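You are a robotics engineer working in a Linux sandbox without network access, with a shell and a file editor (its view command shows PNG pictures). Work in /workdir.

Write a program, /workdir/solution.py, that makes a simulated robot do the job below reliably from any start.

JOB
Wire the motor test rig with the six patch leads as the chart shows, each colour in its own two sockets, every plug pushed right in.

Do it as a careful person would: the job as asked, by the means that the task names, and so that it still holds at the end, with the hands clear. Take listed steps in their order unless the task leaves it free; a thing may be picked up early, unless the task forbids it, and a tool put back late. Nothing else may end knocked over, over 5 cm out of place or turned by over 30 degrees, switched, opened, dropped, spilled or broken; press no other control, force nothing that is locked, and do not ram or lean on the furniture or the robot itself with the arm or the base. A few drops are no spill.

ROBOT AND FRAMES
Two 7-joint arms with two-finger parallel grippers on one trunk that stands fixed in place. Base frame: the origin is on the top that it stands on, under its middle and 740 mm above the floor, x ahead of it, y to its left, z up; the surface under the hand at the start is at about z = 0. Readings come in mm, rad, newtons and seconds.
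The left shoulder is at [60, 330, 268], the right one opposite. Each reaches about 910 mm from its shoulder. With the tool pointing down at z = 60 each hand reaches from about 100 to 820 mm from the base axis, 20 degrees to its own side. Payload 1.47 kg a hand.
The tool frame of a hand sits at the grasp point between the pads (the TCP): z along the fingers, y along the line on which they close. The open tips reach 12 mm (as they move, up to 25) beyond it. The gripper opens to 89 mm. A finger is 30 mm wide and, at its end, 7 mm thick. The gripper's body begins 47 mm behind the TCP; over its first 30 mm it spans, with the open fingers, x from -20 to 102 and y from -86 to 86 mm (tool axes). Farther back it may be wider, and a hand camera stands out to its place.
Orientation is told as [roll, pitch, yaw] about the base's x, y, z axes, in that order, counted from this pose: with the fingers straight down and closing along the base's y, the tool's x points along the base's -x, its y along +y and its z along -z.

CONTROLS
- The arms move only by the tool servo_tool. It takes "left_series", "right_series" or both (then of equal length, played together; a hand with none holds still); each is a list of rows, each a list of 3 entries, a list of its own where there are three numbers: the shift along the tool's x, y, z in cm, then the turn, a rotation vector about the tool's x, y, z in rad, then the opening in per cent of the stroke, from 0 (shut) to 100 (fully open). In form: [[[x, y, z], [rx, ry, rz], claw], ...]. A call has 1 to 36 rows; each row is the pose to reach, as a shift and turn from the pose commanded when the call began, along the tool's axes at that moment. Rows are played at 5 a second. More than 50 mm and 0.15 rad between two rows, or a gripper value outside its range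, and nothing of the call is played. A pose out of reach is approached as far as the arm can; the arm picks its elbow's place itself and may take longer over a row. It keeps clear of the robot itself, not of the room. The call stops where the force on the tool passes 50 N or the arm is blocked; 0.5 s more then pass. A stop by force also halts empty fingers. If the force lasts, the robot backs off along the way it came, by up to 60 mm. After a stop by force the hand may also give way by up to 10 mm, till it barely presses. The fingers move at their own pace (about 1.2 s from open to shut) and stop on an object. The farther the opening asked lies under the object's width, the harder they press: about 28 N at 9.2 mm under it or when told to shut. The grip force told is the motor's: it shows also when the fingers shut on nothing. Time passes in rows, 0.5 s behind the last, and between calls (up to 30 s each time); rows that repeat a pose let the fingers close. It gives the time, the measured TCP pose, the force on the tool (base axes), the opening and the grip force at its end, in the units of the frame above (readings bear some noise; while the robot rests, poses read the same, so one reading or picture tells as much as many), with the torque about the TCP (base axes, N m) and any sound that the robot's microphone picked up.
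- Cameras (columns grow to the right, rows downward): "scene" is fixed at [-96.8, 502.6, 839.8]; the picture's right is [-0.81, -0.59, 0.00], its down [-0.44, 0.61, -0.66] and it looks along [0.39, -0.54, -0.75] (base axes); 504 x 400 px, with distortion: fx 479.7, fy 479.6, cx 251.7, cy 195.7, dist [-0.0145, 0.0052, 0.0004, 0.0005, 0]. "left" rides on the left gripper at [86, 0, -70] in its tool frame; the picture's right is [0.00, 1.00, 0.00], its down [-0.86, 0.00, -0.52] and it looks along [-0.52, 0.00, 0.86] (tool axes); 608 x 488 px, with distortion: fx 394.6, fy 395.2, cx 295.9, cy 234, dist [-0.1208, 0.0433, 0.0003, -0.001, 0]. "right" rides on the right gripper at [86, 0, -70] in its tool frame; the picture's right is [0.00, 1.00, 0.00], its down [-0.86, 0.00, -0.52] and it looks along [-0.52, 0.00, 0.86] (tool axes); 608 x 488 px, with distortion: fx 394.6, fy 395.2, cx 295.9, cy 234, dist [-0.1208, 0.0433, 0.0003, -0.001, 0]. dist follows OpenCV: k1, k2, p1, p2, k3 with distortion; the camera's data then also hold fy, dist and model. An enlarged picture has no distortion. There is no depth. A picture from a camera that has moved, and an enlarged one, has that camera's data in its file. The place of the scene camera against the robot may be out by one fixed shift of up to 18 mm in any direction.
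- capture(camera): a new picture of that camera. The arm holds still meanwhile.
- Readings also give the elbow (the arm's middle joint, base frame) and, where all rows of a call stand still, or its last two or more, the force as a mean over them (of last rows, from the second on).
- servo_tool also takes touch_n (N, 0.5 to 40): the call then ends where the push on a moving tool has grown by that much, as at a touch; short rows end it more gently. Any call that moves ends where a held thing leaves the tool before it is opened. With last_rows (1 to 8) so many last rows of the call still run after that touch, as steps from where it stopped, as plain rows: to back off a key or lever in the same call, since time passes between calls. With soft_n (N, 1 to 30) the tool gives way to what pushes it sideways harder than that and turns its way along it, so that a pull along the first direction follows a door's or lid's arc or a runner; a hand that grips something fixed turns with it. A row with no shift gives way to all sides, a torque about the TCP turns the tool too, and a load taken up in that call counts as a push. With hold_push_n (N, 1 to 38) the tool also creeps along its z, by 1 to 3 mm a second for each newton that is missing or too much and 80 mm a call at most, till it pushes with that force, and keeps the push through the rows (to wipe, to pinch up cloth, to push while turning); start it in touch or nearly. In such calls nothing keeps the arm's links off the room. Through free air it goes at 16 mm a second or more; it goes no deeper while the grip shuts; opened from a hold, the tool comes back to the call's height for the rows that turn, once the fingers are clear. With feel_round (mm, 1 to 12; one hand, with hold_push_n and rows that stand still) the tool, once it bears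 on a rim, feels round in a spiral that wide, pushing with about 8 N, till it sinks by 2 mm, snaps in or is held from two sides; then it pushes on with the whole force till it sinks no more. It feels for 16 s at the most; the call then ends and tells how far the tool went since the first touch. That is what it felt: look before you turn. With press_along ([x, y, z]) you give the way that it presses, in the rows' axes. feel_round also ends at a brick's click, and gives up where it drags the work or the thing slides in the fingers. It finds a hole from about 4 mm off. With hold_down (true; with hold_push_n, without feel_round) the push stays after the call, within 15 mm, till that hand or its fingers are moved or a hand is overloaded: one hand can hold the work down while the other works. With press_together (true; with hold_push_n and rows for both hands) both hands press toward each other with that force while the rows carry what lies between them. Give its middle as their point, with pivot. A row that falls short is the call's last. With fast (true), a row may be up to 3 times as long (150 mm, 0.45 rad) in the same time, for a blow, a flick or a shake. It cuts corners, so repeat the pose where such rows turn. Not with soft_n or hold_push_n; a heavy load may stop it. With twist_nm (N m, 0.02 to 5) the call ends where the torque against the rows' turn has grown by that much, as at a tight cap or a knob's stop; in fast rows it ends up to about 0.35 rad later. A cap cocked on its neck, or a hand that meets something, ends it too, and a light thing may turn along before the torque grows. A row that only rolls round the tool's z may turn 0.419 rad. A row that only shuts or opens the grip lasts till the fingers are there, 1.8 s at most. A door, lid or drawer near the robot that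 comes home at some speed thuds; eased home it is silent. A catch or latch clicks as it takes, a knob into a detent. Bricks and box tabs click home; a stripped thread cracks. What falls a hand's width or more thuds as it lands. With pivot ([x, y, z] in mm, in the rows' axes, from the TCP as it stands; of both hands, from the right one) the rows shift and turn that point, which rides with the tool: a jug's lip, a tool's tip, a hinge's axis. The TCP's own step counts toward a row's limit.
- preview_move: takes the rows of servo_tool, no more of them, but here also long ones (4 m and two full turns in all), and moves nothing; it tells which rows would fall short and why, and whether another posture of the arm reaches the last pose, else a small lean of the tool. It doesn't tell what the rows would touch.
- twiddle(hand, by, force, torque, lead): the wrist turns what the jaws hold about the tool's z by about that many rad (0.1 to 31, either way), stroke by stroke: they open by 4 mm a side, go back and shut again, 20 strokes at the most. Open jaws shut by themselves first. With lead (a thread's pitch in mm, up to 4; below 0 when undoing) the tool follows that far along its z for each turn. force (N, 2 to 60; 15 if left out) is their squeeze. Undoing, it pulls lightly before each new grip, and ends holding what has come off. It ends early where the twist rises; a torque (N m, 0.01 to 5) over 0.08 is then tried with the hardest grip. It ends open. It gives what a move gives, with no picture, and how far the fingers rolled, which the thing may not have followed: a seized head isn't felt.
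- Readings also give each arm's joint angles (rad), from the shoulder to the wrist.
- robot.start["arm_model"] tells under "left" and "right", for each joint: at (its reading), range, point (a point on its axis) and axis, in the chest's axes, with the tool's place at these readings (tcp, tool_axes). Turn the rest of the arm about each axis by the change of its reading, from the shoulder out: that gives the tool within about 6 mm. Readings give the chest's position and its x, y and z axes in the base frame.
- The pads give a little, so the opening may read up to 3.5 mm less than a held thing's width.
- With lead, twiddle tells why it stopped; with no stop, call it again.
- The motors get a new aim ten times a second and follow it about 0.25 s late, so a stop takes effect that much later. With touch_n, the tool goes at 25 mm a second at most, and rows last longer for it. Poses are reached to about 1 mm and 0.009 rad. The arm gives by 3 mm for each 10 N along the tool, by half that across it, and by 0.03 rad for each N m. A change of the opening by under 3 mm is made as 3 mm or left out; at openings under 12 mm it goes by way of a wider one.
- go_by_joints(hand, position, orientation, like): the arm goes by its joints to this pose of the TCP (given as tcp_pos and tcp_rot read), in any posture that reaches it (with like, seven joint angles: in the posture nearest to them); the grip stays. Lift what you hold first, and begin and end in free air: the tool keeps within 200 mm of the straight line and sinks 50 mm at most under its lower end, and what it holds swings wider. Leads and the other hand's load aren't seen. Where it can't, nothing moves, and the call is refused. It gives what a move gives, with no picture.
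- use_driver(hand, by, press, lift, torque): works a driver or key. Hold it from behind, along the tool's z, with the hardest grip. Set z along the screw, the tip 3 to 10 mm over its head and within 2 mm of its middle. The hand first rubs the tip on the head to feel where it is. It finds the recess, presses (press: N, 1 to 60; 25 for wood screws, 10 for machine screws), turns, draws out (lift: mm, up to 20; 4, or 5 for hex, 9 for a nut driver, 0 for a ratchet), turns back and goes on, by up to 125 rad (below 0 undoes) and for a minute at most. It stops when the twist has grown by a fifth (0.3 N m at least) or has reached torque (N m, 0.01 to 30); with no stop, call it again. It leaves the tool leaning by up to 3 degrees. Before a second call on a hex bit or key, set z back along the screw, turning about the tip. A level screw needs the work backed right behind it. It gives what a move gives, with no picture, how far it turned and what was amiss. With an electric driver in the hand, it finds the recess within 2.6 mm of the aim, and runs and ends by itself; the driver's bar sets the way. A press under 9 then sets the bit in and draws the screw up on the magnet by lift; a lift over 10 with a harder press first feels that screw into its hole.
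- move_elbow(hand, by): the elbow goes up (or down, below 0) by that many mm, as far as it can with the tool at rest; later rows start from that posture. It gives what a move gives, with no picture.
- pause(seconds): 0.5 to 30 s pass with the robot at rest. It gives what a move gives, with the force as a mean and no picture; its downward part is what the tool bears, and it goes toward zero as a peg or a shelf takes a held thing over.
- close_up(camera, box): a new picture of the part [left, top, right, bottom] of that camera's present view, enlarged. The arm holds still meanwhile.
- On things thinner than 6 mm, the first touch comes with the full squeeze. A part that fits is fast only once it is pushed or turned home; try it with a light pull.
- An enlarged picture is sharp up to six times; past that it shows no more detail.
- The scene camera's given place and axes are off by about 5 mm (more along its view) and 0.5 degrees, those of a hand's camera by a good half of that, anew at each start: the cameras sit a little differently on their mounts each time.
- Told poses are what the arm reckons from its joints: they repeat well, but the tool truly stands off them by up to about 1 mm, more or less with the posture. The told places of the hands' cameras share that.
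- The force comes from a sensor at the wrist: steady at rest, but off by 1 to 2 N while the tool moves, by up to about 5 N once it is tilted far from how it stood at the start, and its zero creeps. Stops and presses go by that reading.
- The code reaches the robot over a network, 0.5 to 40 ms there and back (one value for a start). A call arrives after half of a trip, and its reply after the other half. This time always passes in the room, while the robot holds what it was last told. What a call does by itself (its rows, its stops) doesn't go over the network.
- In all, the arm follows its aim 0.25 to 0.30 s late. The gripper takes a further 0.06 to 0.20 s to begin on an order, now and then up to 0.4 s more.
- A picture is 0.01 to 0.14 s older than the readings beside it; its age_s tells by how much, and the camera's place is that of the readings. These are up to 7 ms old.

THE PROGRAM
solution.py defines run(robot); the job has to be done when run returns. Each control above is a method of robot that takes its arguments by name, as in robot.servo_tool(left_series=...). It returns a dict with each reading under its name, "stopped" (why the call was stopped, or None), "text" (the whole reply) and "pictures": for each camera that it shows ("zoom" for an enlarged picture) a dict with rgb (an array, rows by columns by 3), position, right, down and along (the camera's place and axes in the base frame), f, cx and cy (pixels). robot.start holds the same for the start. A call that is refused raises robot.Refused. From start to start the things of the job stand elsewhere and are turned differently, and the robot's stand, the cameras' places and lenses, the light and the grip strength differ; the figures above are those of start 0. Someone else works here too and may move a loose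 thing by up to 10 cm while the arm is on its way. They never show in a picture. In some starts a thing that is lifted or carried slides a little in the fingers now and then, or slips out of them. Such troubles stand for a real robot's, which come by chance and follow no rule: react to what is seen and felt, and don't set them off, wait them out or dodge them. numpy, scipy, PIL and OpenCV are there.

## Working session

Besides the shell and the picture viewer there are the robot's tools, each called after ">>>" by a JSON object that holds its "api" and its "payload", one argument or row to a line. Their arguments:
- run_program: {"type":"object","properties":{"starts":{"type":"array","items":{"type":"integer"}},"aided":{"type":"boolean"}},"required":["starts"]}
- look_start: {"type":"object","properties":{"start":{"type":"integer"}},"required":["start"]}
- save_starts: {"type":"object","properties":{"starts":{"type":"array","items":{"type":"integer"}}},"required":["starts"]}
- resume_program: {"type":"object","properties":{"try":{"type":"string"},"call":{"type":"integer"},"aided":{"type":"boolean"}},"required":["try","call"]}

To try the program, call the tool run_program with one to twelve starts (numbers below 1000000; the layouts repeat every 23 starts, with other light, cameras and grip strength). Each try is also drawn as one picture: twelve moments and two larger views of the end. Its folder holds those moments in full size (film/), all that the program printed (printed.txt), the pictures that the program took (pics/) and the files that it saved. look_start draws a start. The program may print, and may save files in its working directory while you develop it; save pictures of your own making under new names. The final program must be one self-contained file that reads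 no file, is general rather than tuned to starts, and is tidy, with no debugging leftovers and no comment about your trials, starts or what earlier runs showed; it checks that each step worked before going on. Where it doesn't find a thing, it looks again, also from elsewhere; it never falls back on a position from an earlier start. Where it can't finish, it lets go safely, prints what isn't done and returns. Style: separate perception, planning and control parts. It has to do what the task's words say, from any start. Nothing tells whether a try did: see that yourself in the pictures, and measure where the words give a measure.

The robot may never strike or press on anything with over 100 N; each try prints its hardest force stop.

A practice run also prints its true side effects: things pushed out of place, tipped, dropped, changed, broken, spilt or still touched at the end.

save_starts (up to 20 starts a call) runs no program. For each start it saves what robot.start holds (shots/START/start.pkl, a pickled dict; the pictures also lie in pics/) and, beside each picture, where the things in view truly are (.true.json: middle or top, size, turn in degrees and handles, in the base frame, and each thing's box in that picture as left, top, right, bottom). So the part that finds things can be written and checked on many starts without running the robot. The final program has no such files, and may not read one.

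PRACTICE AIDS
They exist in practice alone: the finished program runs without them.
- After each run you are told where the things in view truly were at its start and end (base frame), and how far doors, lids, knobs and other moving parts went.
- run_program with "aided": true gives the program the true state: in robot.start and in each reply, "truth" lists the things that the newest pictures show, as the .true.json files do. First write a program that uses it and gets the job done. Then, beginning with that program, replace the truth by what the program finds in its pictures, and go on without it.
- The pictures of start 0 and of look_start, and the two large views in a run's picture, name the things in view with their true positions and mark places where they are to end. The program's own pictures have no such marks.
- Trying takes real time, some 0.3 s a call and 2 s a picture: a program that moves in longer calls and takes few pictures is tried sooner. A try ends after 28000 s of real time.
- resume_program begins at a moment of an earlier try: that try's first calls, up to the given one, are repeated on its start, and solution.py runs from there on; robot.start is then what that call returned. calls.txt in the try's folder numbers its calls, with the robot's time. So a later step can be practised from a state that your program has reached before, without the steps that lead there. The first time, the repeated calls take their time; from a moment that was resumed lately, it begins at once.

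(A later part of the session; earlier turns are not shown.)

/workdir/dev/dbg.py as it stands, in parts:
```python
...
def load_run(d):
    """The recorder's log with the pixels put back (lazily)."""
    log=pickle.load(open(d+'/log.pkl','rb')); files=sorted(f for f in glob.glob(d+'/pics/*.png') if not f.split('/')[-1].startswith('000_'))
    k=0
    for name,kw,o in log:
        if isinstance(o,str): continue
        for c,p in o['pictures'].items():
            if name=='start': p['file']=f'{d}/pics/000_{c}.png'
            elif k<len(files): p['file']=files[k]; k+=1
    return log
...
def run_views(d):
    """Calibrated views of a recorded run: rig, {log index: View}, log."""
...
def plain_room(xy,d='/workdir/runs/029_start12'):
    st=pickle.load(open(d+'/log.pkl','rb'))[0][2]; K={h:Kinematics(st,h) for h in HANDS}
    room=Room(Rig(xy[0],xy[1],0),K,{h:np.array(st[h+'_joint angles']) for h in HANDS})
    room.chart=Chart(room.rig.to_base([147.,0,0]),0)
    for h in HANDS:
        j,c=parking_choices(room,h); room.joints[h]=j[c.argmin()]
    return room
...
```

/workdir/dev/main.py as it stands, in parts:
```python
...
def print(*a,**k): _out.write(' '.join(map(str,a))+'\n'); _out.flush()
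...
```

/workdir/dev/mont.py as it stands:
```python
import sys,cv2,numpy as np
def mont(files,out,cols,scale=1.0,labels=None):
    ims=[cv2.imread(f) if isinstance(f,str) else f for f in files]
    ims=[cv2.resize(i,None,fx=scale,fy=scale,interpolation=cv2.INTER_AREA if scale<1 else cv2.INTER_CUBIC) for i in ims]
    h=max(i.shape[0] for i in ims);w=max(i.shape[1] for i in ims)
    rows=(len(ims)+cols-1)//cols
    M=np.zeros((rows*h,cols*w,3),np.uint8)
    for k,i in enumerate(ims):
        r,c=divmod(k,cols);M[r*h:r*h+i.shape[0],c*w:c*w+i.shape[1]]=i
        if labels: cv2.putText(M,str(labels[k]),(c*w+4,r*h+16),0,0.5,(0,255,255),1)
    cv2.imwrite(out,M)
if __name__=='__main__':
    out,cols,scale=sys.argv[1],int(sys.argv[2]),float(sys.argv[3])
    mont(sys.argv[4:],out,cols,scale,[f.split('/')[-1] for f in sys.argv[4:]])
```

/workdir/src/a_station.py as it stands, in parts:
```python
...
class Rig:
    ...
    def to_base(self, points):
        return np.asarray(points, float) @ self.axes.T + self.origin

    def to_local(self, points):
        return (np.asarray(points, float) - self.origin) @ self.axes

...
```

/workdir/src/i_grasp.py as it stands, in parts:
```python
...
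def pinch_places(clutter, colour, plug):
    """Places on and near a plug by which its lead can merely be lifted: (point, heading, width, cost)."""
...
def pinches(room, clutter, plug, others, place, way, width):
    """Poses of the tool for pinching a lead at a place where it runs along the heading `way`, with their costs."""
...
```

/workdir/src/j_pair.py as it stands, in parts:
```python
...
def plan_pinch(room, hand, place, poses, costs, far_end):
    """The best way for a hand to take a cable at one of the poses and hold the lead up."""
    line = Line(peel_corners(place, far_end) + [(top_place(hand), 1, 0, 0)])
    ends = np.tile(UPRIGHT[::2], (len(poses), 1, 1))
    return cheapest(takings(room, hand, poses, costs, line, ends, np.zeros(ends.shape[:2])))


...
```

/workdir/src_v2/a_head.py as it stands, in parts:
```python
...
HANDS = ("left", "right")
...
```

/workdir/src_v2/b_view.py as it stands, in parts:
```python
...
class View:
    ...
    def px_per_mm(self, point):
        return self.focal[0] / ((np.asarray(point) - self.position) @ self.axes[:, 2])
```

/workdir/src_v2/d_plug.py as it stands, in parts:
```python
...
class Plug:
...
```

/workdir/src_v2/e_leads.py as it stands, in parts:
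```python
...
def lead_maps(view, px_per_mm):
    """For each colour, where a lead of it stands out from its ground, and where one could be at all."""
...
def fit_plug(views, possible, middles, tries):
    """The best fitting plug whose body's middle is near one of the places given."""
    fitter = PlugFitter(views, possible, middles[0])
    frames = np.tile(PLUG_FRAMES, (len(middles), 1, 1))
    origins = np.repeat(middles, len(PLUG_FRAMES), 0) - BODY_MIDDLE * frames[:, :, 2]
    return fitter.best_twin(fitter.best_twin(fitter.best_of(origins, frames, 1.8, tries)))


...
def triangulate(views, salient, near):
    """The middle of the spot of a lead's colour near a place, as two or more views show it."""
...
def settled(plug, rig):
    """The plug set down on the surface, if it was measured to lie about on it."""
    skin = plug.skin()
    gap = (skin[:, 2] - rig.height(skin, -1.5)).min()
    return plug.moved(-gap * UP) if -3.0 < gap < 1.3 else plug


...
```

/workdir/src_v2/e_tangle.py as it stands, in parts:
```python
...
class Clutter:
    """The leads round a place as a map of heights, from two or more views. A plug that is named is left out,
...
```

```bash
cd /workdir; sed -n 120,260p src/j_pair.py; cat src/n_handwork.py
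```

```text
    axis = unit(held.pin + UP)
    side = unit(np.cross(axis, held.boot))
    ways = unit(np.einsum("...j,...jk->...k", far_ends - routes[..., :3], frames_of(routes)) - held.boot_end)
    angles, slips_off = np.arctan2(ways @ side, ways @ np.cross(side, axis)), ways @ axis > 0.45
    for step in range(1, angles.shape[-1]):
        wound = angles[..., step - 1] + wrap(angles[..., step] - angles[..., step - 1])
        angles[..., step] = np.where(slips_off[..., step], angles[..., step], wound)
    bends = np.where(np.abs(angles) > np.pi, np.abs(angles), np.arccos(np.clip(ways @ held.boot, -1, 1)))
    return 13.0 * np.maximum(bends - 0.7, 0)


def strain_costs(routes, held, far_routes, far_held):
    """The cost of stretching the cable between two plugs that ride on two tools."""
    ends, far_ends = carried(routes, held.boot_end[None])[..., 0, :], carried(far_routes, far_held.boot_end[None])[..., 0, :]
    needed = np.linalg.norm(ends - far_ends, axis=-1) + winding(routes, held, far_ends) + winding(far_routes, far_held, ends)
    taut = CABLE_LENGTH - 10
    allowed = taut + np.maximum(needed[..., :1] + 5 - taut, 0) * np.clip(1.5 - np.arange(needed.shape[-1]) / 10, 0, 1)
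    return (np.maximum(needed - allowed, 0).max(-1) / 9) ** 2


def catch_strain(catch, socket, root, side):
    """About the least cost of strain on the cable as a hand takes the plug that it has caught to its socket."""
    route = catch.route[:len(STEPS)]
    far_ends = np.array([waiting_line(catch.line, root, waiting_place(socket, side * np.pi / 2 + turned)).points
                         for turned in (-0.6, 0.0, 0.6)])
    return (np.maximum(winding(route, catch.held, far_ends)[:, 10:].max(1).min() - 25, 0) / 9) ** 2


def plan_catch(room, holder, pose, errand, plug, cable):
    """How the hand that holds a lead at a pose is to offer the hanging plug, and how the other is to take it.

    Returns both carries, or None."""
    hand, arm = other_hand(holder), room.kinematics[other_hand(holder)]
    grasps, costs = hanging_grasps(plug, cable)
    helds = [plug.seen_from(grasp) for grasp in grasps]
    ends, end_costs = map(np.array, zip(*(errand.ends(room, hand, held) for held in helds)))
    best = None
    for x, y, z in ((370, 70, 0), (430, 40, 0), (310, 110, 0), (380, 110, -50), (400, 110, 30)):
        if best and best[1].cost < GOOD_COST - 1.5:
            break
        place = np.array([x, y * side_of(holder), CATCH_Z + z])
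        offers = carries_on(room, holder, pose, Line([(plug.origin, 0, 1, 0), (place, 1, 1, 0)]), count=2 * len(YAWS))
        if not offers:
            continue
        poses = np.vstack([moved_poses(grasps, *motion(pose, offer.route[-1])) for offer in offers])
        offer, grasp = grid(range(len(offers)), range(len(grasps))).astype(int).T
        totals = costs[grasp] + np.array([0.5 * o.cost + 0.05 * o.postures[-1, 6] ** 2 for o in offers])[offer]
        wrists = drawn_back(poses, 250.0)[:, :3]
        stretch = np.linalg.norm(wrists - arm.shoulder, axis=1)
        awkward = (np.maximum(np.abs(stretch - 470) - 150, 0) / 40 + np.maximum(70 - room.furniture_distance(wrists), 0) / 10
                   + np.maximum((wrists - place)[:, 1] * side_of(holder) + 60, 0) / 40)
        holding = room.kinematics[holder].spheres(np.array([o.postures[-1] for o in offers]))[offer]
        apart = np.min([arm.apart(carried(drawn_back(poses, back), arm.TOOL_SPHERES), arm.TOOL, holding, arm.WHOLE)
                        for back in np.linspace(0, ENTRY_RISE, 3)], 0)
        totals += 0.3 * tightness(apart - 25)
        kept = np.argsort(totals + awkward + end_costs[grasp].min(1))[:160]
        offer, grasp = offer[kept], grasp[kept]
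        line = descent_line(place, errand.sockets[hand])
        for catch in takings(cleared_for(room, hand), hand, poses[kept], totals[kept], line, ends[grasp], end_costs[grasp],
                             drawn_back, 30):
            offered = offers[offer[catch.start]]
            postures = {holder: offered.postures[[-1, -1]], hand: np.array([catch.entry, catch.postures[0]])}
            catch.held = helds[grasp[catch.start]]
            catch.cost += (0.3 * tightness(room.arms_apart(postures).min() - 25)
                           + catch_strain(catch, errand.sockets[hand], place + HANG * UP, side_of(holder)))
            if catch.cost < (best[1].cost if best else np.inf):
                best = offered, catch
    return best


def cable_root(plug):
    """About the last point of the cable that keeps to the boot's way."""
    return plug.boot_end + 10 * plug.boot


def plan_finish(room, hand, pose, held, errand, partner):
    """The way of the second plug from where it has waited: over its partner, to a place for a look, into its socket."""
    socket, place = errand.sockets[hand], held.carried_to(pose).origin
    showing = lifted(partner.origin + 95 * unit(socket - partner.origin), HOVER_Z - 10)
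    over = partner.origin + 105 * unit(unit(place - partner.origin) + unit(showing - partner.origin) + 0.5 * UP)
    line = Line([(place, 0, 1, 0), (over, 0.5, 0.5, 0.5), (showing, 1, 0, 1)] + socket_corners(socket))
    carries = carries_on(cleared_for(room, hand), hand, pose, line, *errand.ends(room, hand, held, partner), 4)
    for carry in carries:
        carry.cost += (np.maximum(winding(carry.route[:line.corners[-2]], held, partner.boot_end).max() - 30, 0) / 9) ** 2
    return cheapest(carries)


def plan_descent(room, poses, helds, errand, first):
    """The cost and a carry for each hand, or None: the `first` goes from the air to its socket, the other to where it
    waits meanwhile, with room for the first to press its plug home."""
    second, socket = other_hand(first), errand.sockets[first]
    line = descent_line(helds[first].carried_to(poses[first]).origin, socket)
    ins = carries_on(cleared_for(room, first), first, poses[first], line, *errand.ends(room, first, helds[first]), 16)
    if not ins:
        return None
    waiting, onward = np.minimum(np.arange(len(line.points)), STEPS[-1]), heading(errand.sockets[second] - socket)
    routes, home = np.array([carry.route for carry in ins]), line.corners[-2]
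    spheres = [room.kinematics[first].spheres(carry.postures) for carry in ins]
    pressing = socket + (50 + np.array([[0.0], [ENTRY_RISE]]) - Kinematics.TOOL_SPHERES[:4, 2])[..., None] * UP
    root = cable_root(helds[second].carried_to(poses[second]))
    pairs = []
    for bearing in side_of(second) * np.pi / 2 + np.radians([0, 35, -35, 70, -70, 105, -105]):
        way = level(bearing)
        leans, yaws = grid([0.0, 0.45, 0.9], YAWS[::2]).T
        frames = turn(leans[:, None] * np.cross(UP, way)) @ turn(yaws[:, None] * UP) @ TOOL_DOWN
        costs = (0.8 * (leans == 0) + 0.7 * (1 + frames @ helds[second].boot @ unit(way + 0.5 * UP))
                 - 0.3 * np.cos(bearing - onward))
        aside, ends = waiting_line(line, root, waiting_place(socket, bearing)), pose_of(0 * frames[:, 0], frames)
        for wait in carries_on(cleared_for(room, second), second, poses[second], aside, ends, costs, 24):
            beside = room.kinematics[second].spheres(wait.postures)[waiting]
            strains = strain_costs(routes[:, :home], helds[first], wait.route[waiting[:home]], helds[second])
            above = np.linalg.norm(pressing[:, :, None] - beside[-1], axis=-1) - Kinematics.LINK_RADII - 58
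            cramped = min(0.4 * tightness(above.min() - 15), 2.5)
            for carry, centres, strain in zip(ins, spheres, strains):
                gap = Kinematics.apart(centres, Kinematics.WHOLE, beside, Kinematics.WHOLE).min()
                pairs.append((carry.cost + wait.cost + 0.5 * tightness(gap - 15) + strain + cramped, carry, wait))
    best, least, tried = None, 30.0, []
    for cost, carry, wait in sorted(pairs, key=lambda pair: pair[0]):
        if cost < least - 1.0 and len(tried) < 24 and tried.count(wait) < 2:
            tried.append(wait)
            finish = plan_finish(room.with_posture(second, wait.postures[-1]), second, wait.route[-1], helds[second],
                                 errand, helds[first].carried_to(carry.route[home]))
            if finish and cost + finish.cost < least:
                best, least = {first: carry, second: wait}, cost + finish.cost
    debug("descent", round(least, 1), len(ins), len(tried))
    return best and (least, best)


def plan_release(room, hand, pose, place, plug):
    """How a hand that holds a lead at `place` is to bring that end down beside the other hand, which holds `plug`."""
    away = heading(plug.origin - room.kinematics[other_hand(hand)].forward(room.joints[other_hand(hand)][None])[2][0, 4])
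    options = []
    for bearing, rise in itertools.product((away, side_of(hand) * np.pi / 2, away + 0.6, away - 0.6), (0.0, 70.0, 110.0)):
        goal = plug.origin + np.sqrt(145 ** 2 - rise ** 2) * level(bearing) + rise * UP
        for carry in carries_on(room, hand, pose, Line([(place, 0, 1, 0), (goal, 1, 0, 0)])):
            carry.cost += rise / 60
            options.append(carry)
    return cheapest(options)

# ======================================================================
# Control: taking, setting in and pressing home
# ======================================================================

SEATED_TOP = BODY_FOOT - BODY_TOP
PLUG_WIDTHS, CABLE_WIDTHS = (10.0, 13.6), (0.9, 7.5)
HOME_SLACK, NO_PLUG = 0.8, -2.5  # how far above a seated top the pressing fingers may stop
MOST_MISSES = 3
STEEPEST_PITCH = np.radians(63.0)
PRESS_FORCES = (7.0, 12.0, 16.0, 19.0, 21.0, 23.0, 25.0, 27.0, 29.0, 30.0, 30.0, 30.0)


class Hold:
    """What a hand has of a lead, in the tool's axes: the point held, about where the cable falls from, and the plug."""

    def __init__(self, point, anchor, widths, plug=None):
        self.point, self.anchor, self.widths, self.plug = point, anchor, widths, plug
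        self.misses = 0

    @classmethod
    def of_plug(cls, plug):
        return cls(plug.origin, plug.boot_end + 15 * plug.boot, PLUG_WIDTHS, plug)


class Handwork:
    def __init__(self, cell):
        self.cell, self.arms = cell, cell.arms
        self.holds = {}

    def place(self, hand):
        """Where the point is that a hand holds."""
        return carried(self.arms.poses[hand], self.holds[hand].point[None])[0]

    def slipped(self):
        """The hands that have lost what they held."""
        return [hand for hand, hold in self.holds.items() if self.arms.openings[hand] < hold.widths[0]]

    def mind_lead(self, top, radius):
        """Keeps the other arm clear of a lead that hangs from a point."""
        self.cell.room.lead = (top, top - (HANG + 15) * UP, radius)

    def lower(self, hand, goal, touch, step=1.5):
        """Goes slowly toward a pose until it is there or touches; returns how far above it the hand stopped."""
        self.arms.move(hand, goal, step, touch_n=touch)
        return self.arms.poses[hand][2] - goal[2]

    def come_to_entry(self, carry, opening):
        if not self.cell.go(carry.hand, carry.entry):
            raise Setback(f"the {carry.hand} arm has no way to the plug")
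        if abs(self.arms.claws[carry.hand] * STROKE / 100 - opening) > 0.5:
            self.arms.set_opening(carry.hand, opening)

    def come_above(self, carry, opening, height):
        if other_hand(carry.hand) not in self.holds:
            self.cell.park(other_hand(carry.hand))
        self.come_to_entry(carry, opening)
        self.arms.reach_through(carry.hand, [raised(carry.route[0], height)], 20.0)

    def drift(self, hand, colour, plug):
        """Looks from above the grasp whether the plug is still there, and returns how far off it seems."""
        if not in_picture(self.arms.poses[hand][None], plug.middle[None]).all():
            return np.zeros(3)
        view = self.arms.enlarged(hand, plug.middle, 30.0)
        fitter = PlugFitter([view], [lead_maps(view, view.px_per_mm(plug.middle))[1][colour]], plug.middle)
        seen = fitter.refine(plug.origin, plug.frame, near_pose(plug, 1.5, 0.01))
        debug("drift", seen.middle - plug.middle, plug=seen, views=[view], rig=self.cell.rig)
        if fitter.colour_share(seen.origin[None], seen.frame[None])[0] < 0.3:
            raise Setback(f"the {colour} plug is no longer where it was")
        return (seen.middle - plug.middle) * (seen.score > 0.5)

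    def shut(self, hand, hold):
        """Shuts the fingers, and checks that what they hold is of the right width."""
        self.arms.set_opening(hand, 0.0)
        debug("shut", self.arms.openings[hand])
        if not hold.widths[0] < self.arms.openings[hand] < hold.widths[1]:
            raise Setback(f"the fingers shut to {self.arms.openings[hand]:.1f} mm")
        self.holds[hand] = hold

    def take(self, hand, pose, hold):
        allowed = 4.0 if hold.plug else 6.0
        if self.lower(hand, raised(pose, 5.0), 8.0, 5.0) > 3 or self.lower(hand, raised(pose, -0.6), 3.5, 1.0) > allowed:
            raise Setback(f"something stops the fingers {self.arms.poses[hand][2] - pose[2]:.0f} mm too high")
        self.shut(hand, hold)

    def catch(self, catch, colour):
        """Takes a plug that hangs in the air, after a closer look on the way in."""
        hand, grasp, views = catch.hand, catch.route[0], []
        plug = catch.held.carried_to(grasp)
        self.come_to_entry(catch, AIR_OPENING)
        try:
            for distance in (ENTRY_RISE, 50.0):
                self.arms.reach_through(hand, [drawn_back(grasp, distance)], 20.0)
                views.append(self.arms.enlarged(hand, plug.middle, 40.0))
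            fitter = PlugFitter(views, [lead_maps(view, view.px_per_mm(plug.middle))[1][colour] for view in views], plug.middle)
            origins = plug.origin + grid(*[np.arange(-8, 9, 2)] * 2) @ views[-1].axes[:, :2].T
            seen = fitter.best_of(origins, np.tile(plug.frame, (len(origins), 1, 1)), 1.5, 3, near_pose(plug, 2.0, 0.04))
            debug("nearer", (seen.middle - plug.middle) @ frames_of(grasp), round(np.degrees(np.linalg.norm(turn_between(plug.frame, seen.frame)))), plug=seen, views=views, rig=self.cell.rig)
            if seen.score < 0.35:
                raise Setback(f"the {colour} plug doesn't hang where it should")
            spin = seen.frame @ plug.frame.T
            grasp = moved_poses(grasp, spin, seen.origin - spin @ plug.origin)
            self.arms.reach_through(hand, [drawn_back(grasp, 40.0), grasp, grasp], 10.0)
            self.shut(hand, Hold.of_plug(seen.seen_from(self.arms.poses[hand])))
        except Setback:
            self.arms.set_opening(hand, AIR_OPENING)
            self.arms.move(hand, drawn_back(grasp, ENTRY_RISE), 20.0)
            raise

    def carry(self, ways):
        """Takes one hand or both through some poses, as long as they keep hold."""
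        for first in range(0, max(map(len, ways.values())), 7):
            for hand, poses in ways.items():
                if not arm_can_follow(cleared_for(self.cell.room, hand), hand, poses[first:first + 7], -15.0):
                    raise Setback(f"the {hand} arm has no room to go on")
            self.arms.reach_together({hand: poses[first:first + 7] for hand, poses in ways.items()}, 25.0)
            if self.slipped():
                raise Setback("the lead slipped out of the fingers")

    def let_go(self, hand):
        """Drops one end of a lead that the other hand holds too, and draws back."""
        del self.holds[hand]
        self.arms.set_opening(hand, 50.0)
        self.arms.wait(1.0)
        self.arms.move(hand, drawn_back(self.arms.poses[hand], 70.0), 20.0)

    def inspect(self, hand, colour):
        """How the plug now sits in the fingers: the other hand looks from the side."""
        cell, other, held = self.cell, other_hand(hand), self.holds[hand].plug
        cost, showing = plan_showing(cell.room, hand, self.arms.poses[hand], held) or (np.inf, None)
        if cost > 10.0:
            debug("inspect none", cost)
            return held
        self.carry({hand: showing[None]})
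        pose = self.arms.poses[hand]
        cell.go_to_best(other, *side_look_choices(cell.room, other, held, pose))
        view = self.arms.enlarged(other, held.carried_to(pose).origin + 6 * held.carried_to(pose).pin, 36.0)
        cell.park(other)
        seen = HeldPlugFitter(view, colour, pose).fit(held)
        debug("inspect", round(cost, 1), (seen.tip - held.tip) @ np.c_[np.cross([0, 1, 0], held.pin), held.pin], plug=seen.carried_to(pose), views=[view], rig=self.cell.rig, dump=(colour, held, pose, seen))
        return seen if seen.score > 0.35 else held

    def set_in(self, hand, held, socket, yaw):
        """Lowers the pin into the socket as far as it goes easily and the fingers allow, and lets go."""
        angles = upright_angles(held.pin, yaw)
        if angles[1] > STEEPEST_PITCH + 0.2:
            self.holds[hand].misses += MOST_MISSES
            raise Setback("the plug has turned too far in the fingers")
        angles[1] = min(angles[1], STEEPEST_PITCH)
        mouth = pose_with(held.tip, socket, angles)
        goal = raised(mouth, -min(14.5, carried(mouth, HAND_POINTS)[:, 2].min() - PANEL_Z - 0.3))

        def depth():
            return mouth[2] - self.arms.poses[hand][2]

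        self.arms.reach_through(hand, [raised(mouth, 12.0), raised(mouth, 3.0)])
        unloaded = self.arms.forces[hand]
        self.lower(hand, goal, 6.0)
        debug("depth", round(depth(), 1), "of", round(mouth[2] - goal[2], 1))
        if depth() < 4.0:
            self.arms.follow(hand, [self.arms.poses[hand]] * 3, hold_push_n=10.0, feel_round=4.0,
                             press_along=(-UP @ frames_of(mouth)).tolist())
            debug("feel", round(depth(), 1), (self.arms.poses[hand] - mouth)[:2], self.arms.forces[hand] - unloaded)
        self.bear_down(hand, (5.0, 7.0, 8.0, 8.0), unloaded, min(mouth[2] - 9.0, goal[2] + 4.0))
        debug("stood", round(depth(), 1))
        if depth() < 6.0 or self.arms.openings[hand] < PLUG_WIDTHS[0]:
            self.holds[hand].misses += 1
            self.arms.move(hand, raised(mouth, 28.0), 10.0)
            raise Setback("the pin didn't go into the socket")
        del self.holds[hand]
        self.arms.set_opening(hand, OPENING + 2)
        self.lift_off(hand, (10.0, 35.0, ENTRY_RISE))

    def lift_off(self, hand, heights):
        """Raises an empty hand; it need not keep exactly to its way."""
        with contextlib.suppress(Setback):
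            self.arms.reach_through(hand, [raised(self.arms.poses[hand], height) for height in heights])

    def bear_down(self, hand, forces, unloaded, floor):
        """Pushes down with each force in turn until the hand is below a height, eases off, and returns the height reached."""
        for force in forces:
            if self.arms.poses[hand][2] <= floor or self.arms.push(hand, force, unloaded)["stopped"]:
                break
        reached = self.arms.poses[hand][2]
        for _ in range(4):
            if np.linalg.norm(self.arms.forces[hand] - unloaded) > 2.5:
                self.arms.push(hand, 0.0, unloaded)
        return reached

    def press(self, touch):
        """Pushes on the top of the plug in a socket with the shut fingers, and returns how far it then stands proud."""
        hand, top = touch.hand, touch.route[0]
        self.come_above(touch, 0.0, 17.0)
        unloaded = self.arms.forces[hand]
        self.lower(hand, raised(top, -4.0), 4.0)
        proud = self.bear_down(hand, PRESS_FORCES, unloaded, top[2] + HOME_SLACK) - top[2]
        if proud < HOME_SLACK:
            proud = self.bear_down(hand, (10.0, 16.0), unloaded, top[2] + NO_PLUG) - top[2]
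        debug("press", round(proud, 1))
        self.lift_off(hand, (15.0, ENTRY_RISE))
        return proud

    def withdraw(self, hand):
        """Sets down whatever the hand holds, and lifts it clear with the fingers wide enough to keep hold of nothing."""
        def height():
            return self.cell.room.furniture_distance(carried(self.arms.poses[hand], HAND_POINTS)).min()

        self.holds.pop(hand, None)
        if self.arms.claws[hand] == 0 and self.arms.openings[hand] > 1.0:
            self.arms.move(hand, raised(self.arms.poses[hand], -max(height() - 8, 0)), 5.0, touch_n=5.0)
        if height() < ENTRY_RISE - 20:
            self.arms.set_opening(hand, OPENING + 2)
            tips = carried(self.arms.poses[hand], HAND_POINTS[HAND_POINTS[:, 2] > 15])
            above = raised(self.arms.poses[hand], max((self.cell.rig.height(tips, 25.0) + 3 - tips[:, 2]).max(), 3))
            self.arms.move(hand, above, 10.0)
            self.arms.set_opening(hand, 44.0)
            self.arms.move(hand, raised(above, ENTRY_RISE - height()), 20.0)
        self.arms.set_opening(hand, OPENING)
```

```bash
cd /workdir; cat src/k_control.py src/l_cell.py src/e_tangle.py src/e_zhang.py
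```

```text
# ======================================================================
# Control: the robot's tools, with the latest readings
# ======================================================================

STROKE = 89.0
YIELDING = np.array([0.4, 0.4, 0.36])  # mm for each newton


class Setback(Exception):
    """A step didn't work; the job decides what to try next."""


class Arms:
    def __init__(self, robot):
        self.robot = robot
        self.kinematics = {hand: Kinematics(robot.start, hand) for hand in HANDS}
        self.calibrations = {hand: Calibration(self.kinematics[hand]) for hand in HANDS}
        self.told_poses, self.poses, self.joints, self.openings, self.forces = {}, {}, {}, {}, {}
        self._read(robot.start)
        self.claws = {hand: float(np.clip(100 * self.openings[hand] / STROKE, 0, 100)) for hand in HANDS}

    def _read(self, reply):
        self.swaying = False
        for hand in HANDS:
            if hand + "_tcp_pos" in reply:
                self.told_poses[hand] = np.r_[reply[hand + "_tcp_pos"], reply[hand + "_tcp_rot"]]
                self.joints[hand] = np.array(reply[hand + "_joint angles"], float)
                self.poses[hand] = self.calibrations[hand].pose(self.told_poses[hand], self.joints[hand])
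                self.openings[hand] = reply[hand + "_opening"]
                self.forces[hand] = np.array(reply[hand + "_ft_force"], float)
        return reply

    def play(self, routes, **options):
        """Plays equally long routes of closely spaced poses, one for each hand that moves; returns the last reply."""
        for first in range(0, max(map(len, routes.values())), 22):
            series = {}
            for hand, route in routes.items():
                now, part = self.poses[hand], np.asarray(route[first:first + 22])
                frame = frames_of(now)
                shifts, turns = (part[:, :3] - now[:3]) @ frame / 10, turn_between(frame, frames_of(part))
                series[hand + "_series"] = [[shift.tolist(), spin.tolist(), self.claws[hand]] for shift, spin in zip(shifts, turns)]
            try:
                reply = self._read(self.robot.servo_tool(**series, **options))
            except self.robot.Refused as refusal:
                raise Setback(f"a move was refused: {refusal}") from refusal
            if reply["stopped"]:
                break
        return reply

    def follow(self, hand, route, opening=None, **options):
        if opening is not None:
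            self.claws[hand] = float(np.clip(100 * opening / STROKE, 0, 100))
        return self.play({hand: route}, **options)

    def move(self, hand, goal, step=35.0, **options):
        """A straight move, in rows of `step` mm at most."""
        return self.follow(hand, straight_route(self.poses[hand], goal, step), **options)

    def reach_together(self, ways, step=30.0):
        """Takes one hand or both through free air by way of some poses, and checks that they got there."""
        routes = {hand: [self.poses[hand]] for hand in ways}
        for goals in zip(*ways.values()):
            count = max(len(straight_route(route[-1], goal, step)) for route, goal in zip(routes.values(), goals))
            for route, goal in zip(routes.values(), goals):
                route += list(straight_route(route[-1], goal, step, count))
        reply = self.play({hand: route[1:] for hand, route in routes.items()})
        for hand, route in routes.items():
            miss = np.linalg.norm(self.poses[hand][:3] - route[-1][:3])
            slant = np.linalg.norm(turn_between(frames_of(self.poses[hand]), frames_of(route[-1])))
            if miss > 4.0 or slant > 0.05:
                raise Setback(f"the {hand} hand fell {miss:.0f} mm and {slant:.2f} rad short: {reply['stopped']}")

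    def reach_through(self, hand, poses, step=30.0):
        self.reach_together({hand: poses}, step)

    def wait(self, seconds):
        self._read(self.robot.pause(seconds=seconds))

    def push(self, hand, force, unloaded):
        """One step toward a straight downward push. The hand gives way to side loads, which would wedge a pin."""
        excess = self.forces[hand] - unloaded - force * UP
        return self.follow(hand, [shifted(self.poses[hand], np.clip(YIELDING * excess, -3.5, [3.5, 3.5, 10.0]))])

    def set_opening(self, hand, opening):
        return self.follow(hand, [self.poses[hand]], opening)

    def swing(self, hand, joints):
        """A straight move of the joints; a long or refused one is cut short. Returns its aim, or None."""
        start = self.joints[hand]
        longest = min(1.0, 1.7 / (np.abs(joints - start).max() + 1e-9))
        for share in (longest, longest / 2, longest / 4):
            aim = start + share * (joints - start)
            tcp, tool, _, _ = self.kinematics[hand].forward(aim[None])
            pose = pose_of(tcp[0], tool[0])
            try:
                reply = self._read(self.robot.go_by_joints(hand=hand, position=pose[:3].tolist(),
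                                                           orientation=pose[3:].tolist(), like=aim.tolist()))
            except self.robot.Refused:
                continue
            self.swaying = True
            if reply["stopped"]:
                raise Setback(f"the {hand} arm was stopped: {reply['stopped']}")
            return aim
        return None

    def picture(self, camera, box=None):
        if self.swaying:
            self.wait(0.5)
        if box is None:
            return self.robot.capture(camera=camera)["pictures"][camera]
        return self.robot.close_up(camera=camera, box=[int(round(edge)) for edge in box])["pictures"]["zoom"]

    def view(self, hand):
        return self.calibrations[hand].view(self.picture(hand), self.joints[hand])

    def camera(self, hand):
        """The hand's camera as it stands now, without a new picture."""
        pose = self.told_poses[hand]
        right, down, along = (frames_of(pose) @ CAMERA_AXES).T
        place = dict(position=carried(pose, CAMERA_PLACE[None])[0], right=right, down=down, along=along)
        return self.calibrations[hand].view({**self.robot.start["pictures"][hand], **place}, self.joints[hand])

    def enlarged(self, hand, points, border):
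        """An enlarged view of the points, with a border in mm round them."""
        points, camera = np.atleast_2d(points), self.camera(hand)
        uv = camera.project(points)
        pad = border * camera.px_per_mm(points.mean(0))
        low, high = uv.min(0) - pad, uv.max(0) + pad
        half = np.clip(((high - low) / camera.size).max(), 1 / 6, 1.0) * camera.size / 2
        centre = np.clip((low + high) / 2, half, camera.size - half)
        return self.calibrations[hand].view(self.picture(hand, np.r_[centre - half, centre + half]), self.joints[hand])


# ======================================================================
# Control: getting about the workstation and looking at things
# ======================================================================

class Cell:
    """The two arms in their room."""

    def __init__(self, arms):
        self.arms = arms
        self.rng = np.random.default_rng(0)
        self.parked = set()
        rig, lead = locate_rig([View(picture) for picture in arms.robot.start["pictures"].values()])
        if lead < 1.2:
            rig, lead = locate_rig([View(arms.picture(camera)) for camera in ("scene",) + HANDS])
        if lead < 1.1:
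            raise Setback("the rig is not to be seen")
        self.room = Room(rig, arms.kinematics, arms.joints)

    @property
    def rig(self):
        return self.room.rig

    def go(self, hand, goal):
        """Brings an arm through free air to a posture, or to one near it of the same pose. Tells whether it could."""
        path = []
        for _ in range(8):
            if np.abs(self.arms.joints[hand] - goal).max() < 0.01:
                return True
            path = path or free_path(self.room, hand, goal, self.rng)
            self.parked.discard(hand)
            aim = self.arms.swing(hand, path[0]) if path else None
            if aim is None:
                break
            off = np.abs(self.arms.joints[hand] - aim).max()
            if np.allclose(aim, goal):
                if off < 0.3:
                    return True
                break
            path = [] if off > 0.06 else path[int(np.allclose(aim, path[0])):]
        self.room.refused[hand] = self.room.refused[hand][-5:] + [goal]
        return False

    def go_to_best(self, hand, joints, costs):
        for k in np.argsort(costs)[:4]:
            if np.isfinite(costs[k]) and self.go(hand, joints[k]):
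                return
        raise Setback(f"the {hand} arm has no way to get there")

    def park(self, hand):
        if hand not in self.parked:
            self.go_to_best(hand, *parking_choices(self.room, hand))
            self.parked.add(hand)

    def park_both(self):
        for hand in HANDS * 2:
            with contextlib.suppress(Setback):
                self.park(hand)

    def room_for(self, hand):
        return self.room if other_hand(hand) in self.parked else cleared_for(self.room, hand)

    def hands_for(self, point):
        """Both hands, the handier for a place first."""
        return sorted(HANDS, key=lambda hand: np.linalg.norm((point - self.arms.kinematics[hand].shoulder)[:2])
                      + 150 * (hand in self.parked))

    def aim_camera(self, points, distance, **wishes):
        """Brings the camera of either hand to look at some points, and returns that hand."""
        choices = []
        for hand in self.hands_for(np.atleast_2d(points).mean(0)):
            joints, costs = look_choices(self.room_for(hand), hand, points, distance, **wishes)
            choices.append((costs.min(initial=np.inf) + 2.0 * len(choices), hand, joints, costs))
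            if choices[0][0] < 5.0:
                break
        for _, hand, joints, costs in sorted(choices, key=lambda choice: choice[0]):
            try:
                self.park(other_hand(hand))
                self.go_to_best(hand, joints, costs)
                return hand
            except Setback:
                continue
        raise Setback("neither camera can be brought there")

    def sight_sockets_from_round_about(self, hand):
        """Looks at the sockets in widely different postures: (hand, joints, picture, sightings) for each look."""
        self.park(other_hand(hand))
        sockets = self.rig.to_base(SOCKET_POINTS)
        sockets = sockets[np.argsort(np.abs(sockets[:, 1] - self.arms.kinematics[hand].shoulder[1]))]
        groups, looks = (sockets[:6], sockets[3:9], sockets[6:]), []
        for number in range(15):
            toward = unit(0.45 * level(2.4 * number) - UP)
            joints, costs = look_choices(self.room, hand, groups[number % 3], 260.0, toward)
            for _, earlier, _, _ in looks:
                costs += 5.0 * np.exp(-((joints - earlier) ** 2).sum(1) / 3.0)
            if len(looks) == 7 or costs.min(initial=np.inf) > 9.0:
                continue
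            try:
                self.go_to_best(hand, joints, costs)
            except Setback:
                continue
            picture = self.arms.picture(hand)
            seen = sight_sockets(View(picture), self.rig)
            if len(seen) >= 5:
                looks.append((hand, self.arms.joints[hand], picture, seen))
        if len(looks) < 3:
            raise Setback(f"the {hand} camera doesn't find the sockets")
        return looks

    def calibrate(self):
        """Measures the rig's place and what the arms and their cameras are off by."""
        looks = [look for hand in HANDS for look in self.sight_sockets_from_round_about(hand)]
        rig, self.arms.calibrations, misfit = calibrate(looks, self.rig, self.arms.kinematics)
        debug("calib", rig.place, round(misfit, 2), [len(s[3]) for s in looks])
        if misfit > 2.0:
            raise Setback("the sockets seen don't fit the rig")
        self.room = Room(rig, self.arms.kinematics, self.arms.joints)

    def read_wiring(self):
        """Finds the chart, and reads from it the two sockets of each colour."""
        guess, views = Chart(self.rig.to_base([180.0, 0.0, 0.0]), self.rig.place[2]), []
        points = guess.drawn(grid([-150, 0, 140], [-230, 0, 230]))
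        for _ in range(4):
            views.append(self.arms.view(self.aim_camera(points, 480.0, toward=-guess.facing, unlike=views)))
            chart, share = locate_chart(views[-1], self.rig)
            wiring = read_chart(views[-1], chart) if share > 0.8 else None
            if wiring:
                self.room.chart = chart
                return wiring
        raise Setback("the chart can't be read")

# ======================================================================
# Perception: what lies round a plug, and which lead lies on which
# ======================================================================

def cable_maps(view, px_per_mm):
    """For each colour, where a lead surely is: shadows and sunlit bench are left out."""
    salient = lead_maps(view, px_per_mm)[0]
    log = log_colours(cv2.GaussianBlur(view.rgb, (0, 0), 0.8))
    most, least = log.max(-1), log.min(-1)
    dark = sigmoid((np.percentile(most, 70) - 0.85 - most) / 0.08) * sigmoid((0.34 - (most - least)) / 0.03)
    black = cv2.morphologyEx(salient["black"] * dark, cv2.MORPH_CLOSE, disc(1.0 * px_per_mm))
    return {**salient, "black": black, "white": salient["white"] * sigmoid((0.28 - (most - least)) / 0.02)}


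def behind_plug(eye, points, plug, margin):
    """Whether each point's line of sight meets the plug, and whether it does so before the point."""
    local, eye = (points - plug.origin) @ plug.frame, (eye - plug.origin) @ plug.frame
    rays = unit(local - eye)
    meets = (_passes_cylinder(local, rays, 2, BODY_RADIUS + margin, BODY_TOP - margin, BODY_FOOT + margin)
             | _passes_cylinder(local, rays, 2, PIN_RADIUS + margin, BODY_FOOT, PIN_TIP + margin)
             | _passes_cylinder(local, rays, 0, 3.0 + margin, 0.0, BOOT_END))
    return meets, meets & (((local - BODY_MIDDLE * UP) * rays).sum(-1) > 0)


class Clutter:
    """The leads round a place as a map of heights, from two or more views. A plug that is named is left out,
    and so are black and white on the rig's panels, which are printed in them."""

    CELL, REACH = 1.25, 45.0

    def __init__(self, views, rig, place, colour, plug=None):
        self.low = place[:2] - self.REACH
        ticks = np.arange(0, 2 * self.REACH, self.CELL)
        columns = self.low + grid(ticks, ticks)
        ground = rig.height(columns)
        levels = np.arange(max(ground.min(), place[2] - 45) + CABLE_RADIUS, place[2] + 32, 1.5)
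        points = lifted(np.repeat(columns[:, None], len(levels), 1), levels)
        printed = within(BOARD, rig.to_local(lifted(columns, 0)), 4)
        filled = {c: (levels > ground[:, None] + 1.0) & ~(printed[:, None] & (c in GREYS)) for c in COLOURS}
        for i, view in enumerate(views):
            scale = view.px_per_mm(place)
            uv = view.project(points) + (scale * plug.slides[i] if plug else 0)
            meets, hidden = behind_plug(view.position, points, plug, 1.0) if plug else np.zeros(2, bool)
            for c, image in cable_maps(view, scale).items():
                image = cv2.dilate(cv2.erode(image, disc(0.7 * scale)), disc((1.3 if i else 0.7) * scale))
                there = (sample(image, uv) > 0.5) & view.contains(uv) & ~(meets if c in (colour, *GREYS) else hidden)
                filled[c] &= there | (hidden & (i > 0))
        self.points = {c: points[filled[c]] for c in COLOURS}
        if plug:
            filled[colour] &= np.linalg.norm(points - plug.boot_end - 2 * plug.boot, axis=-1) > 8
        self.tops = (np.any(list(filled.values()), 0) * levels).max(1).reshape(len(ticks), -1).astype(np.float32)

    def heights(self, points, margin):
        """The height of the highest lead within `margin` of each point; zero where there is none."""
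        tops = np.pad(cv2.dilate(self.tops, disc(margin / self.CELL)) if margin else self.tops, 1)
        cells = np.clip(np.round((points[..., :2] - self.low) / self.CELL).astype(int) + 1, 0, len(tops) - 1)
        return tops[cells[..., 0], cells[..., 1]]


def crossing_leads(view, room, colours):
    """The pairs of colours (upper, lower) where a view shows one lead cutting across another."""
    shrink = 2.0 / view.px_per_mm(cast(view, view.size / 2, room.rig)[0])

    def small(image):
        return cv2.resize(image, None, fx=shrink, fy=shrink, interpolation=cv2.INTER_AREA)

    ground, maps = small(ground_map(view, room.rig)), cable_maps(view, 2.0 / shrink)
    local = room.rig.to_local(ground[..., :3])
    bench = ~within(TRAY, local) & (local[..., 1] > SIDE_WALL_Y) & (room.chart.distance(ground[..., :3]) > 5)
    plain = bench & (ground[..., 3] < 0.1) & ~within(BOARD, local, 4)
    masks = {c: ndimage.binary_opening((small(maps[c]) > 0.5) & (plain if c in GREYS else bench), disc(1)) for c in colours}
    pairs = set()
    for lower, mask in masks.items():
        bridged = np.zeros(mask.shape, bool)
        for way in level(np.arange(12) * np.pi / 12)[:, :2]:
            for gap in (6, 10, 16):
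                steps = [np.round(sign * (gap + more) * way).astype(int) for sign in (1, -1) for more in (0, 4, 8)]
                bridged |= np.all([np.roll(mask, step, (0, 1)) for step in steps], 0)
        pairs |= {(upper, lower) for upper in masks if upper != lower and (bridged & masks[upper]).sum() > 12}
    return pairs

# ======================================================================
# Perception: the plug at the lower end of a hanging lead
# ======================================================================

HANG = 165.0


def moved_parts(views):
    """For each of four views from one place: where it differs from most of the others."""
    logs = [log_colours(cv2.GaussianBlur(view.rgb, (0, 0), 1.0)) for view in views]
    masks = []
    for log in logs:
        changes = [log - other for other in logs if other is not log]
        changes = [np.minimum(np.abs(change), np.abs(change - np.median(change, (0, 1)))).max(-1) for change in changes]
        masks.append(sigmoid((np.median(changes, 0) - 0.05) / 0.012).astype(np.float32))
    return masks


def find_hanging(views, colour, anchor):
    """The plug that hangs below `anchor`, and points of its cable.

    The views are of a camera that stood still while the lead was moved, each placed as if it were the other way round."""
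    near = anchor - HANG * UP
    scales = [view.px_per_mm(near) for view in views]
    possible = [lead_maps(view, scale)[1][colour] for view, scale in zip(views, scales)]
    masks = [moved * maybe for moved, maybe in zip(moved_parts(views), possible)]
    points = near + grid(*[np.arange(-85, 86, 2.5)] * 2, np.arange(-40, 70, 2.5))
    merit = np.ones(len(points))
    for view, mask, scale in zip(views, masks, scales):
        inside, around = (cv2.GaussianBlur(mask, (0, 0), radius * scale) for radius in (4.0, 20.0))
        merit *= sample(np.maximum(inside - around, 0), view.project(points)) + 0.08
    plugs = []
    while len(plugs) < 4 and not any(plug.score > 0.6 for plug in plugs):
        middle = points[merit.argmax()]
        merit[np.linalg.norm(points - middle, axis=1) < 10] = 0
        plugs.append(fit_plug(views, possible, np.vstack([middle, middle + 3 * np.eye(3), middle - 3 * np.eye(3)]), 10))
    plug = max(plugs, key=lambda p: p.evidence)
    return plug, hanging_cable(views, masks, plug, anchor)


def hanging_cable(views, masks, plug, anchor):
    """Points of the cable from a hanging plug's boot on, traced through what the masks show."""
    ways = np.array([unit(way) for way in grid(*[np.arange(-3, 4)] * 3) if np.abs(way).max() == 3])
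    blurred = [cv2.GaussianBlur(mask, (0, 0), 1.2 * view.px_per_mm(plug.origin)) for view, mask in zip(views, masks)]
    trails, headings, merits = plug.boot_end[None, None], plug.boot[None], np.zeros(1)
    for _ in range(22):
        ahead = trails[:, -1:] + 5.0 * ways
        shown = np.mean([sample(image, view.project(ahead)) for view, image in zip(views, blurred)], 0)
        toward = unit(anchor - trails[:, -1]) @ ways.T
        totals = merits[:, None] + shown ** 2 - 1.0 * (1 - headings @ ways.T) ** 2 + 0.1 * toward
        totals -= 3.0 * (segment_distance(ahead, plug.top, plug.tip) < BODY_RADIUS + 3)
        trail, way = np.unravel_index(np.argsort(-totals.ravel())[:40], totals.shape)
        trails = np.concatenate([trails[trail], ahead[trail, way][:, None]], 1)
        headings, merits = ways[way], totals[trail, way]
    return np.vstack([trails[0], np.linspace(trails[0, -1], anchor, 8)[1:]])
```

```bash
cd /workdir/dev; cat > pin.py <<'E'
import sys
from dbg import *
def measured(run, idx, colour):
    d='/workdir/runs/'+run
    rig,view,log=run_views(d)
    ids=[i for i in range(idx,idx-16,-1) if log[i][0]=='close_up'][:3][::-1]
    views=[view(i) for i in ids]
    line=[l for l in open(d+'/dbg.txt') if l.startswith(f'[{idx} ') and 'measure' in l][0]
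    loc=np.array(line.split(' at [')[1].split(']')[0].split(),float); rough=rig.to_base(loc)
    salient, possible = zip(*(lead_maps(v, v.px_per_mm(rough)) for v in views))
    middle = triangulate(views, [maps[colour] for maps in salient], rough)
    middles = np.vstack([middle, middle + 3 * np.eye(3), middle - 3 * np.eye(3), rough])
    plug = fit_plug(views, [maps[colour] for maps in possible], middles, 10)
    room=plain_room(rig.place[:2],d)
    return room,settled(plug,rig),Clutter(views,rig,plug.middle,colour,plug)
if __name__=='__main__':
  for run,idx,colour in [('035_start2',302,'green'),('035_start2',312,'green'),('035_start2',1193,'red'),('035_start2',1204,'red'),('035_start5',727,'red'),('035_start5',737,'red'),('035_start2',1309,'white'),('035_start2',1320,'white')]:
    f=f'/tmp/m_{run}_{idx}.pkl'
    if not os.path.exists(f):
        o=measured(run,idx,colour)
        pickle.dump((o[0].rig.place,o[1].origin,o[1].frame,o[1].score,o[2].__dict__),open(f,'wb'))
    place,o,fr,sc,cl=pickle.load(open(f,'rb')); room=plain_room(place[:2]); plug=Plug(o,fr,sc); clutter=Clutter.__new__(Clutter); clutter.__dict__=cl
    print(run,idx,colour,room.rig.to_local(plug.origin),'pin',plug.pin,'boot',plug.boot)
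    opts=[]
    for place, way, width, cost in pinch_places(clutter, colour, plug):
        poses, costs = pinches(room, clutter, plug, [], place, way, width)
        if len(poses): opts.append((costs.min()+cost,place,width,poses,costs+cost))
    print('  places',len(pinch_places(clutter, colour, plug)),'ok',len(opts))
    for c,place,width,poses,costs in sorted(opts,key=lambda o:o[0])[:4]:
        r=[plan_pinch(room,h,place,poses,costs,None) for h in HANDS]
        print('   ',round(c,1),room.rig.to_local(place),width,len(poses),[x and round(x.cost,1) for x in r])
E
python3 pin.py
```

```text
035_start2 302 green [ -36.81 -367.31    5.72] pin [ 0.84  0.46 -0.28] boot [0.25 0.13 0.96]
  places 1 ok 1
    7.4 [ -32.3  -364.94   22.98] 3.2 6 [None, np.float64(9.3)]
035_start2 312 green [ 128.28 -366.03    8.87] pin [-0.69  0.7   0.18] boot [-0.1   0.16 -0.98]
  places 1 ok 0
035_start2 1193 red [-27.05 396.53  -2.82] pin [-0.05 -0.17 -0.98] boot [ 0.03  0.99 -0.17]
  places 1 ok 0
035_start2 1204 red [160.63 347.47  10.34] pin [-0.5   0.25  0.83] boot [-0.48  0.72 -0.5 ]
  places 1 ok 0
035_start5 727 red [-178.66  337.61   -2.9 ] pin [-0.6  -0.58 -0.55] boot [-0.47 -0.31  0.83]
  places 1 ok 0
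035_start5 737 red [  8.82 391.16   6.09] pin [ 0.19 -0.98 -0.01] boot [-0.96 -0.19  0.21]
  places 13 ok 0
035_start2 1309 white [ -82.2  -313.11   17.7 ] pin [-0.21 -0.33  0.92] boot [0.12 0.93 0.36]
  places 26 ok 26
    6.9 [ -91.89 -279.17   40.23] 3.2 6 [None, None]
    7.0 [ -86.99 -277.63   39.23] 3.2 6 [None, None]
    7.2 [ -91.49 -277.2    38.96] 3.2 6 [None, None]
    7.4 [ -96.24 -277.66   39.46] 3.2 6 [None, None]
035_start2 1320 white [-148.44 -325.71    7.29] pin [0.36 0.34 0.87] boot [-0.93  0.14  0.33]
  places 86 ok 62
    7.6 [-159.36 -349.44   25.51] 3.2 6 [None, None]
    7.7 [-185.95 -298.24   33.05] 3.2 5 [None, None]
    7.7 [-185.95 -298.24   33.05] 3.2 5 [None, None]
    7.7 [-185.95 -298.24   33.05] 3.2 5 [None, None]
```

```bash
cd /workdir/dev; ls ../runs/035_start2/pics | grep png | sed -n '1,5p;60,66p' | tr '\n' ' '; ls ../runs/035_start2/pics | grep -c png; sed -i "s|files=sorted(f for f in glob.glob(d+'/pics/\*.png') if not f.split('/')\[-1\].startswith('000_'))|files=sorted((f for f in glob.glob(d+'/pics/*.png') if not f.split('/')[-1].startswith('000_')),key=lambda f:int(f.split('/')[-1].split('_')[0]))|" dbg.py; rm /tmp/m_*; python3 pin.py
```

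```text
000_left.png 000_right.png 000_scene.png 004_left.png 009_left.png 1141_zoom.png 1144_zoom.png 1147_zoom.png 1150_zoom.png 1162_zoom.png 1165_zoom.png 1168_zoom.png 362
035_start2 302 green [ -48.1  -382.24   12.69] pin [0.03 0.85 0.53] boot [ 0.98  0.07 -0.17]
  places 10 ok 0
035_start2 312 green [ 132.04 -385.1    14.62] pin [0.08 0.67 0.74] boot [ 0.41  0.66 -0.63]
  places 4 ok 0
035_start2 1193 red [-25.79 394.06   7.95] pin [-0.12 -0.96 -0.26] boot [ 0.99 -0.12 -0.02]
  places 14 ok 0
035_start2 1204 red [160.54 346.3    6.38] pin [-1.    0.08  0.03] boot [ 0.07  0.98 -0.2 ]
  places 1 ok 0
035_start5 727 red [-173.07  339.86    6.1 ] pin [ 0.98 -0.2  -0.02] boot [0.09 0.35 0.93]
  places 10 ok 10
    3.6 [-181.89  341.66    6.25] 12.0 2 [None, None]
    6.0 [-171.5   346.15   22.89] 3.2 1 [None, None]
    6.2 [-145.51  347.51   22.84] 3.2 6 [None, None]
    6.2 [-145.43  347.56   22.85] 3.2 6 [None, None]
035_start5 737 red [  9.06 390.57   6.04] pin [ 0.19 -0.98 -0.01] boot [-0.96 -0.19  0.22]
  places 13 ok 0
035_start2 1309 white [ -95.1  -315.33   27.32] pin [-0.39  0.92 -0.  ] boot [0.55 0.23 0.8 ]
  places 37 ok 26
    2.0 [ -91.6  -323.62   27.33] 12.0 6 [None, None]
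    3.8 [-101.71 -299.67   27.31] 3.7 6 [None, None]
    4.6 [ -85.23 -311.15   41.78] 3.2 6 [None, None]
    7.7 [-126.66 -297.76   27.37] 3.2 6 [None, None]
035_start2 1320 white [-137.11 -328.6    15.32] pin [ 0.27 -0.44  0.86] boot [0.2  0.89 0.4 ]
  places 26 ok 18
    5.1 [-133.48 -312.52   22.55] 3.2 6 [None, None]
    6.6 [-123.41 -296.64   32.93] 3.2 6 [None, None]
    6.7 [-122.64 -297.22   34.79] 3.2 6 [None, None]
    6.7 [-127.71 -295.17   24.54] 3.2 6 [None, None]
```

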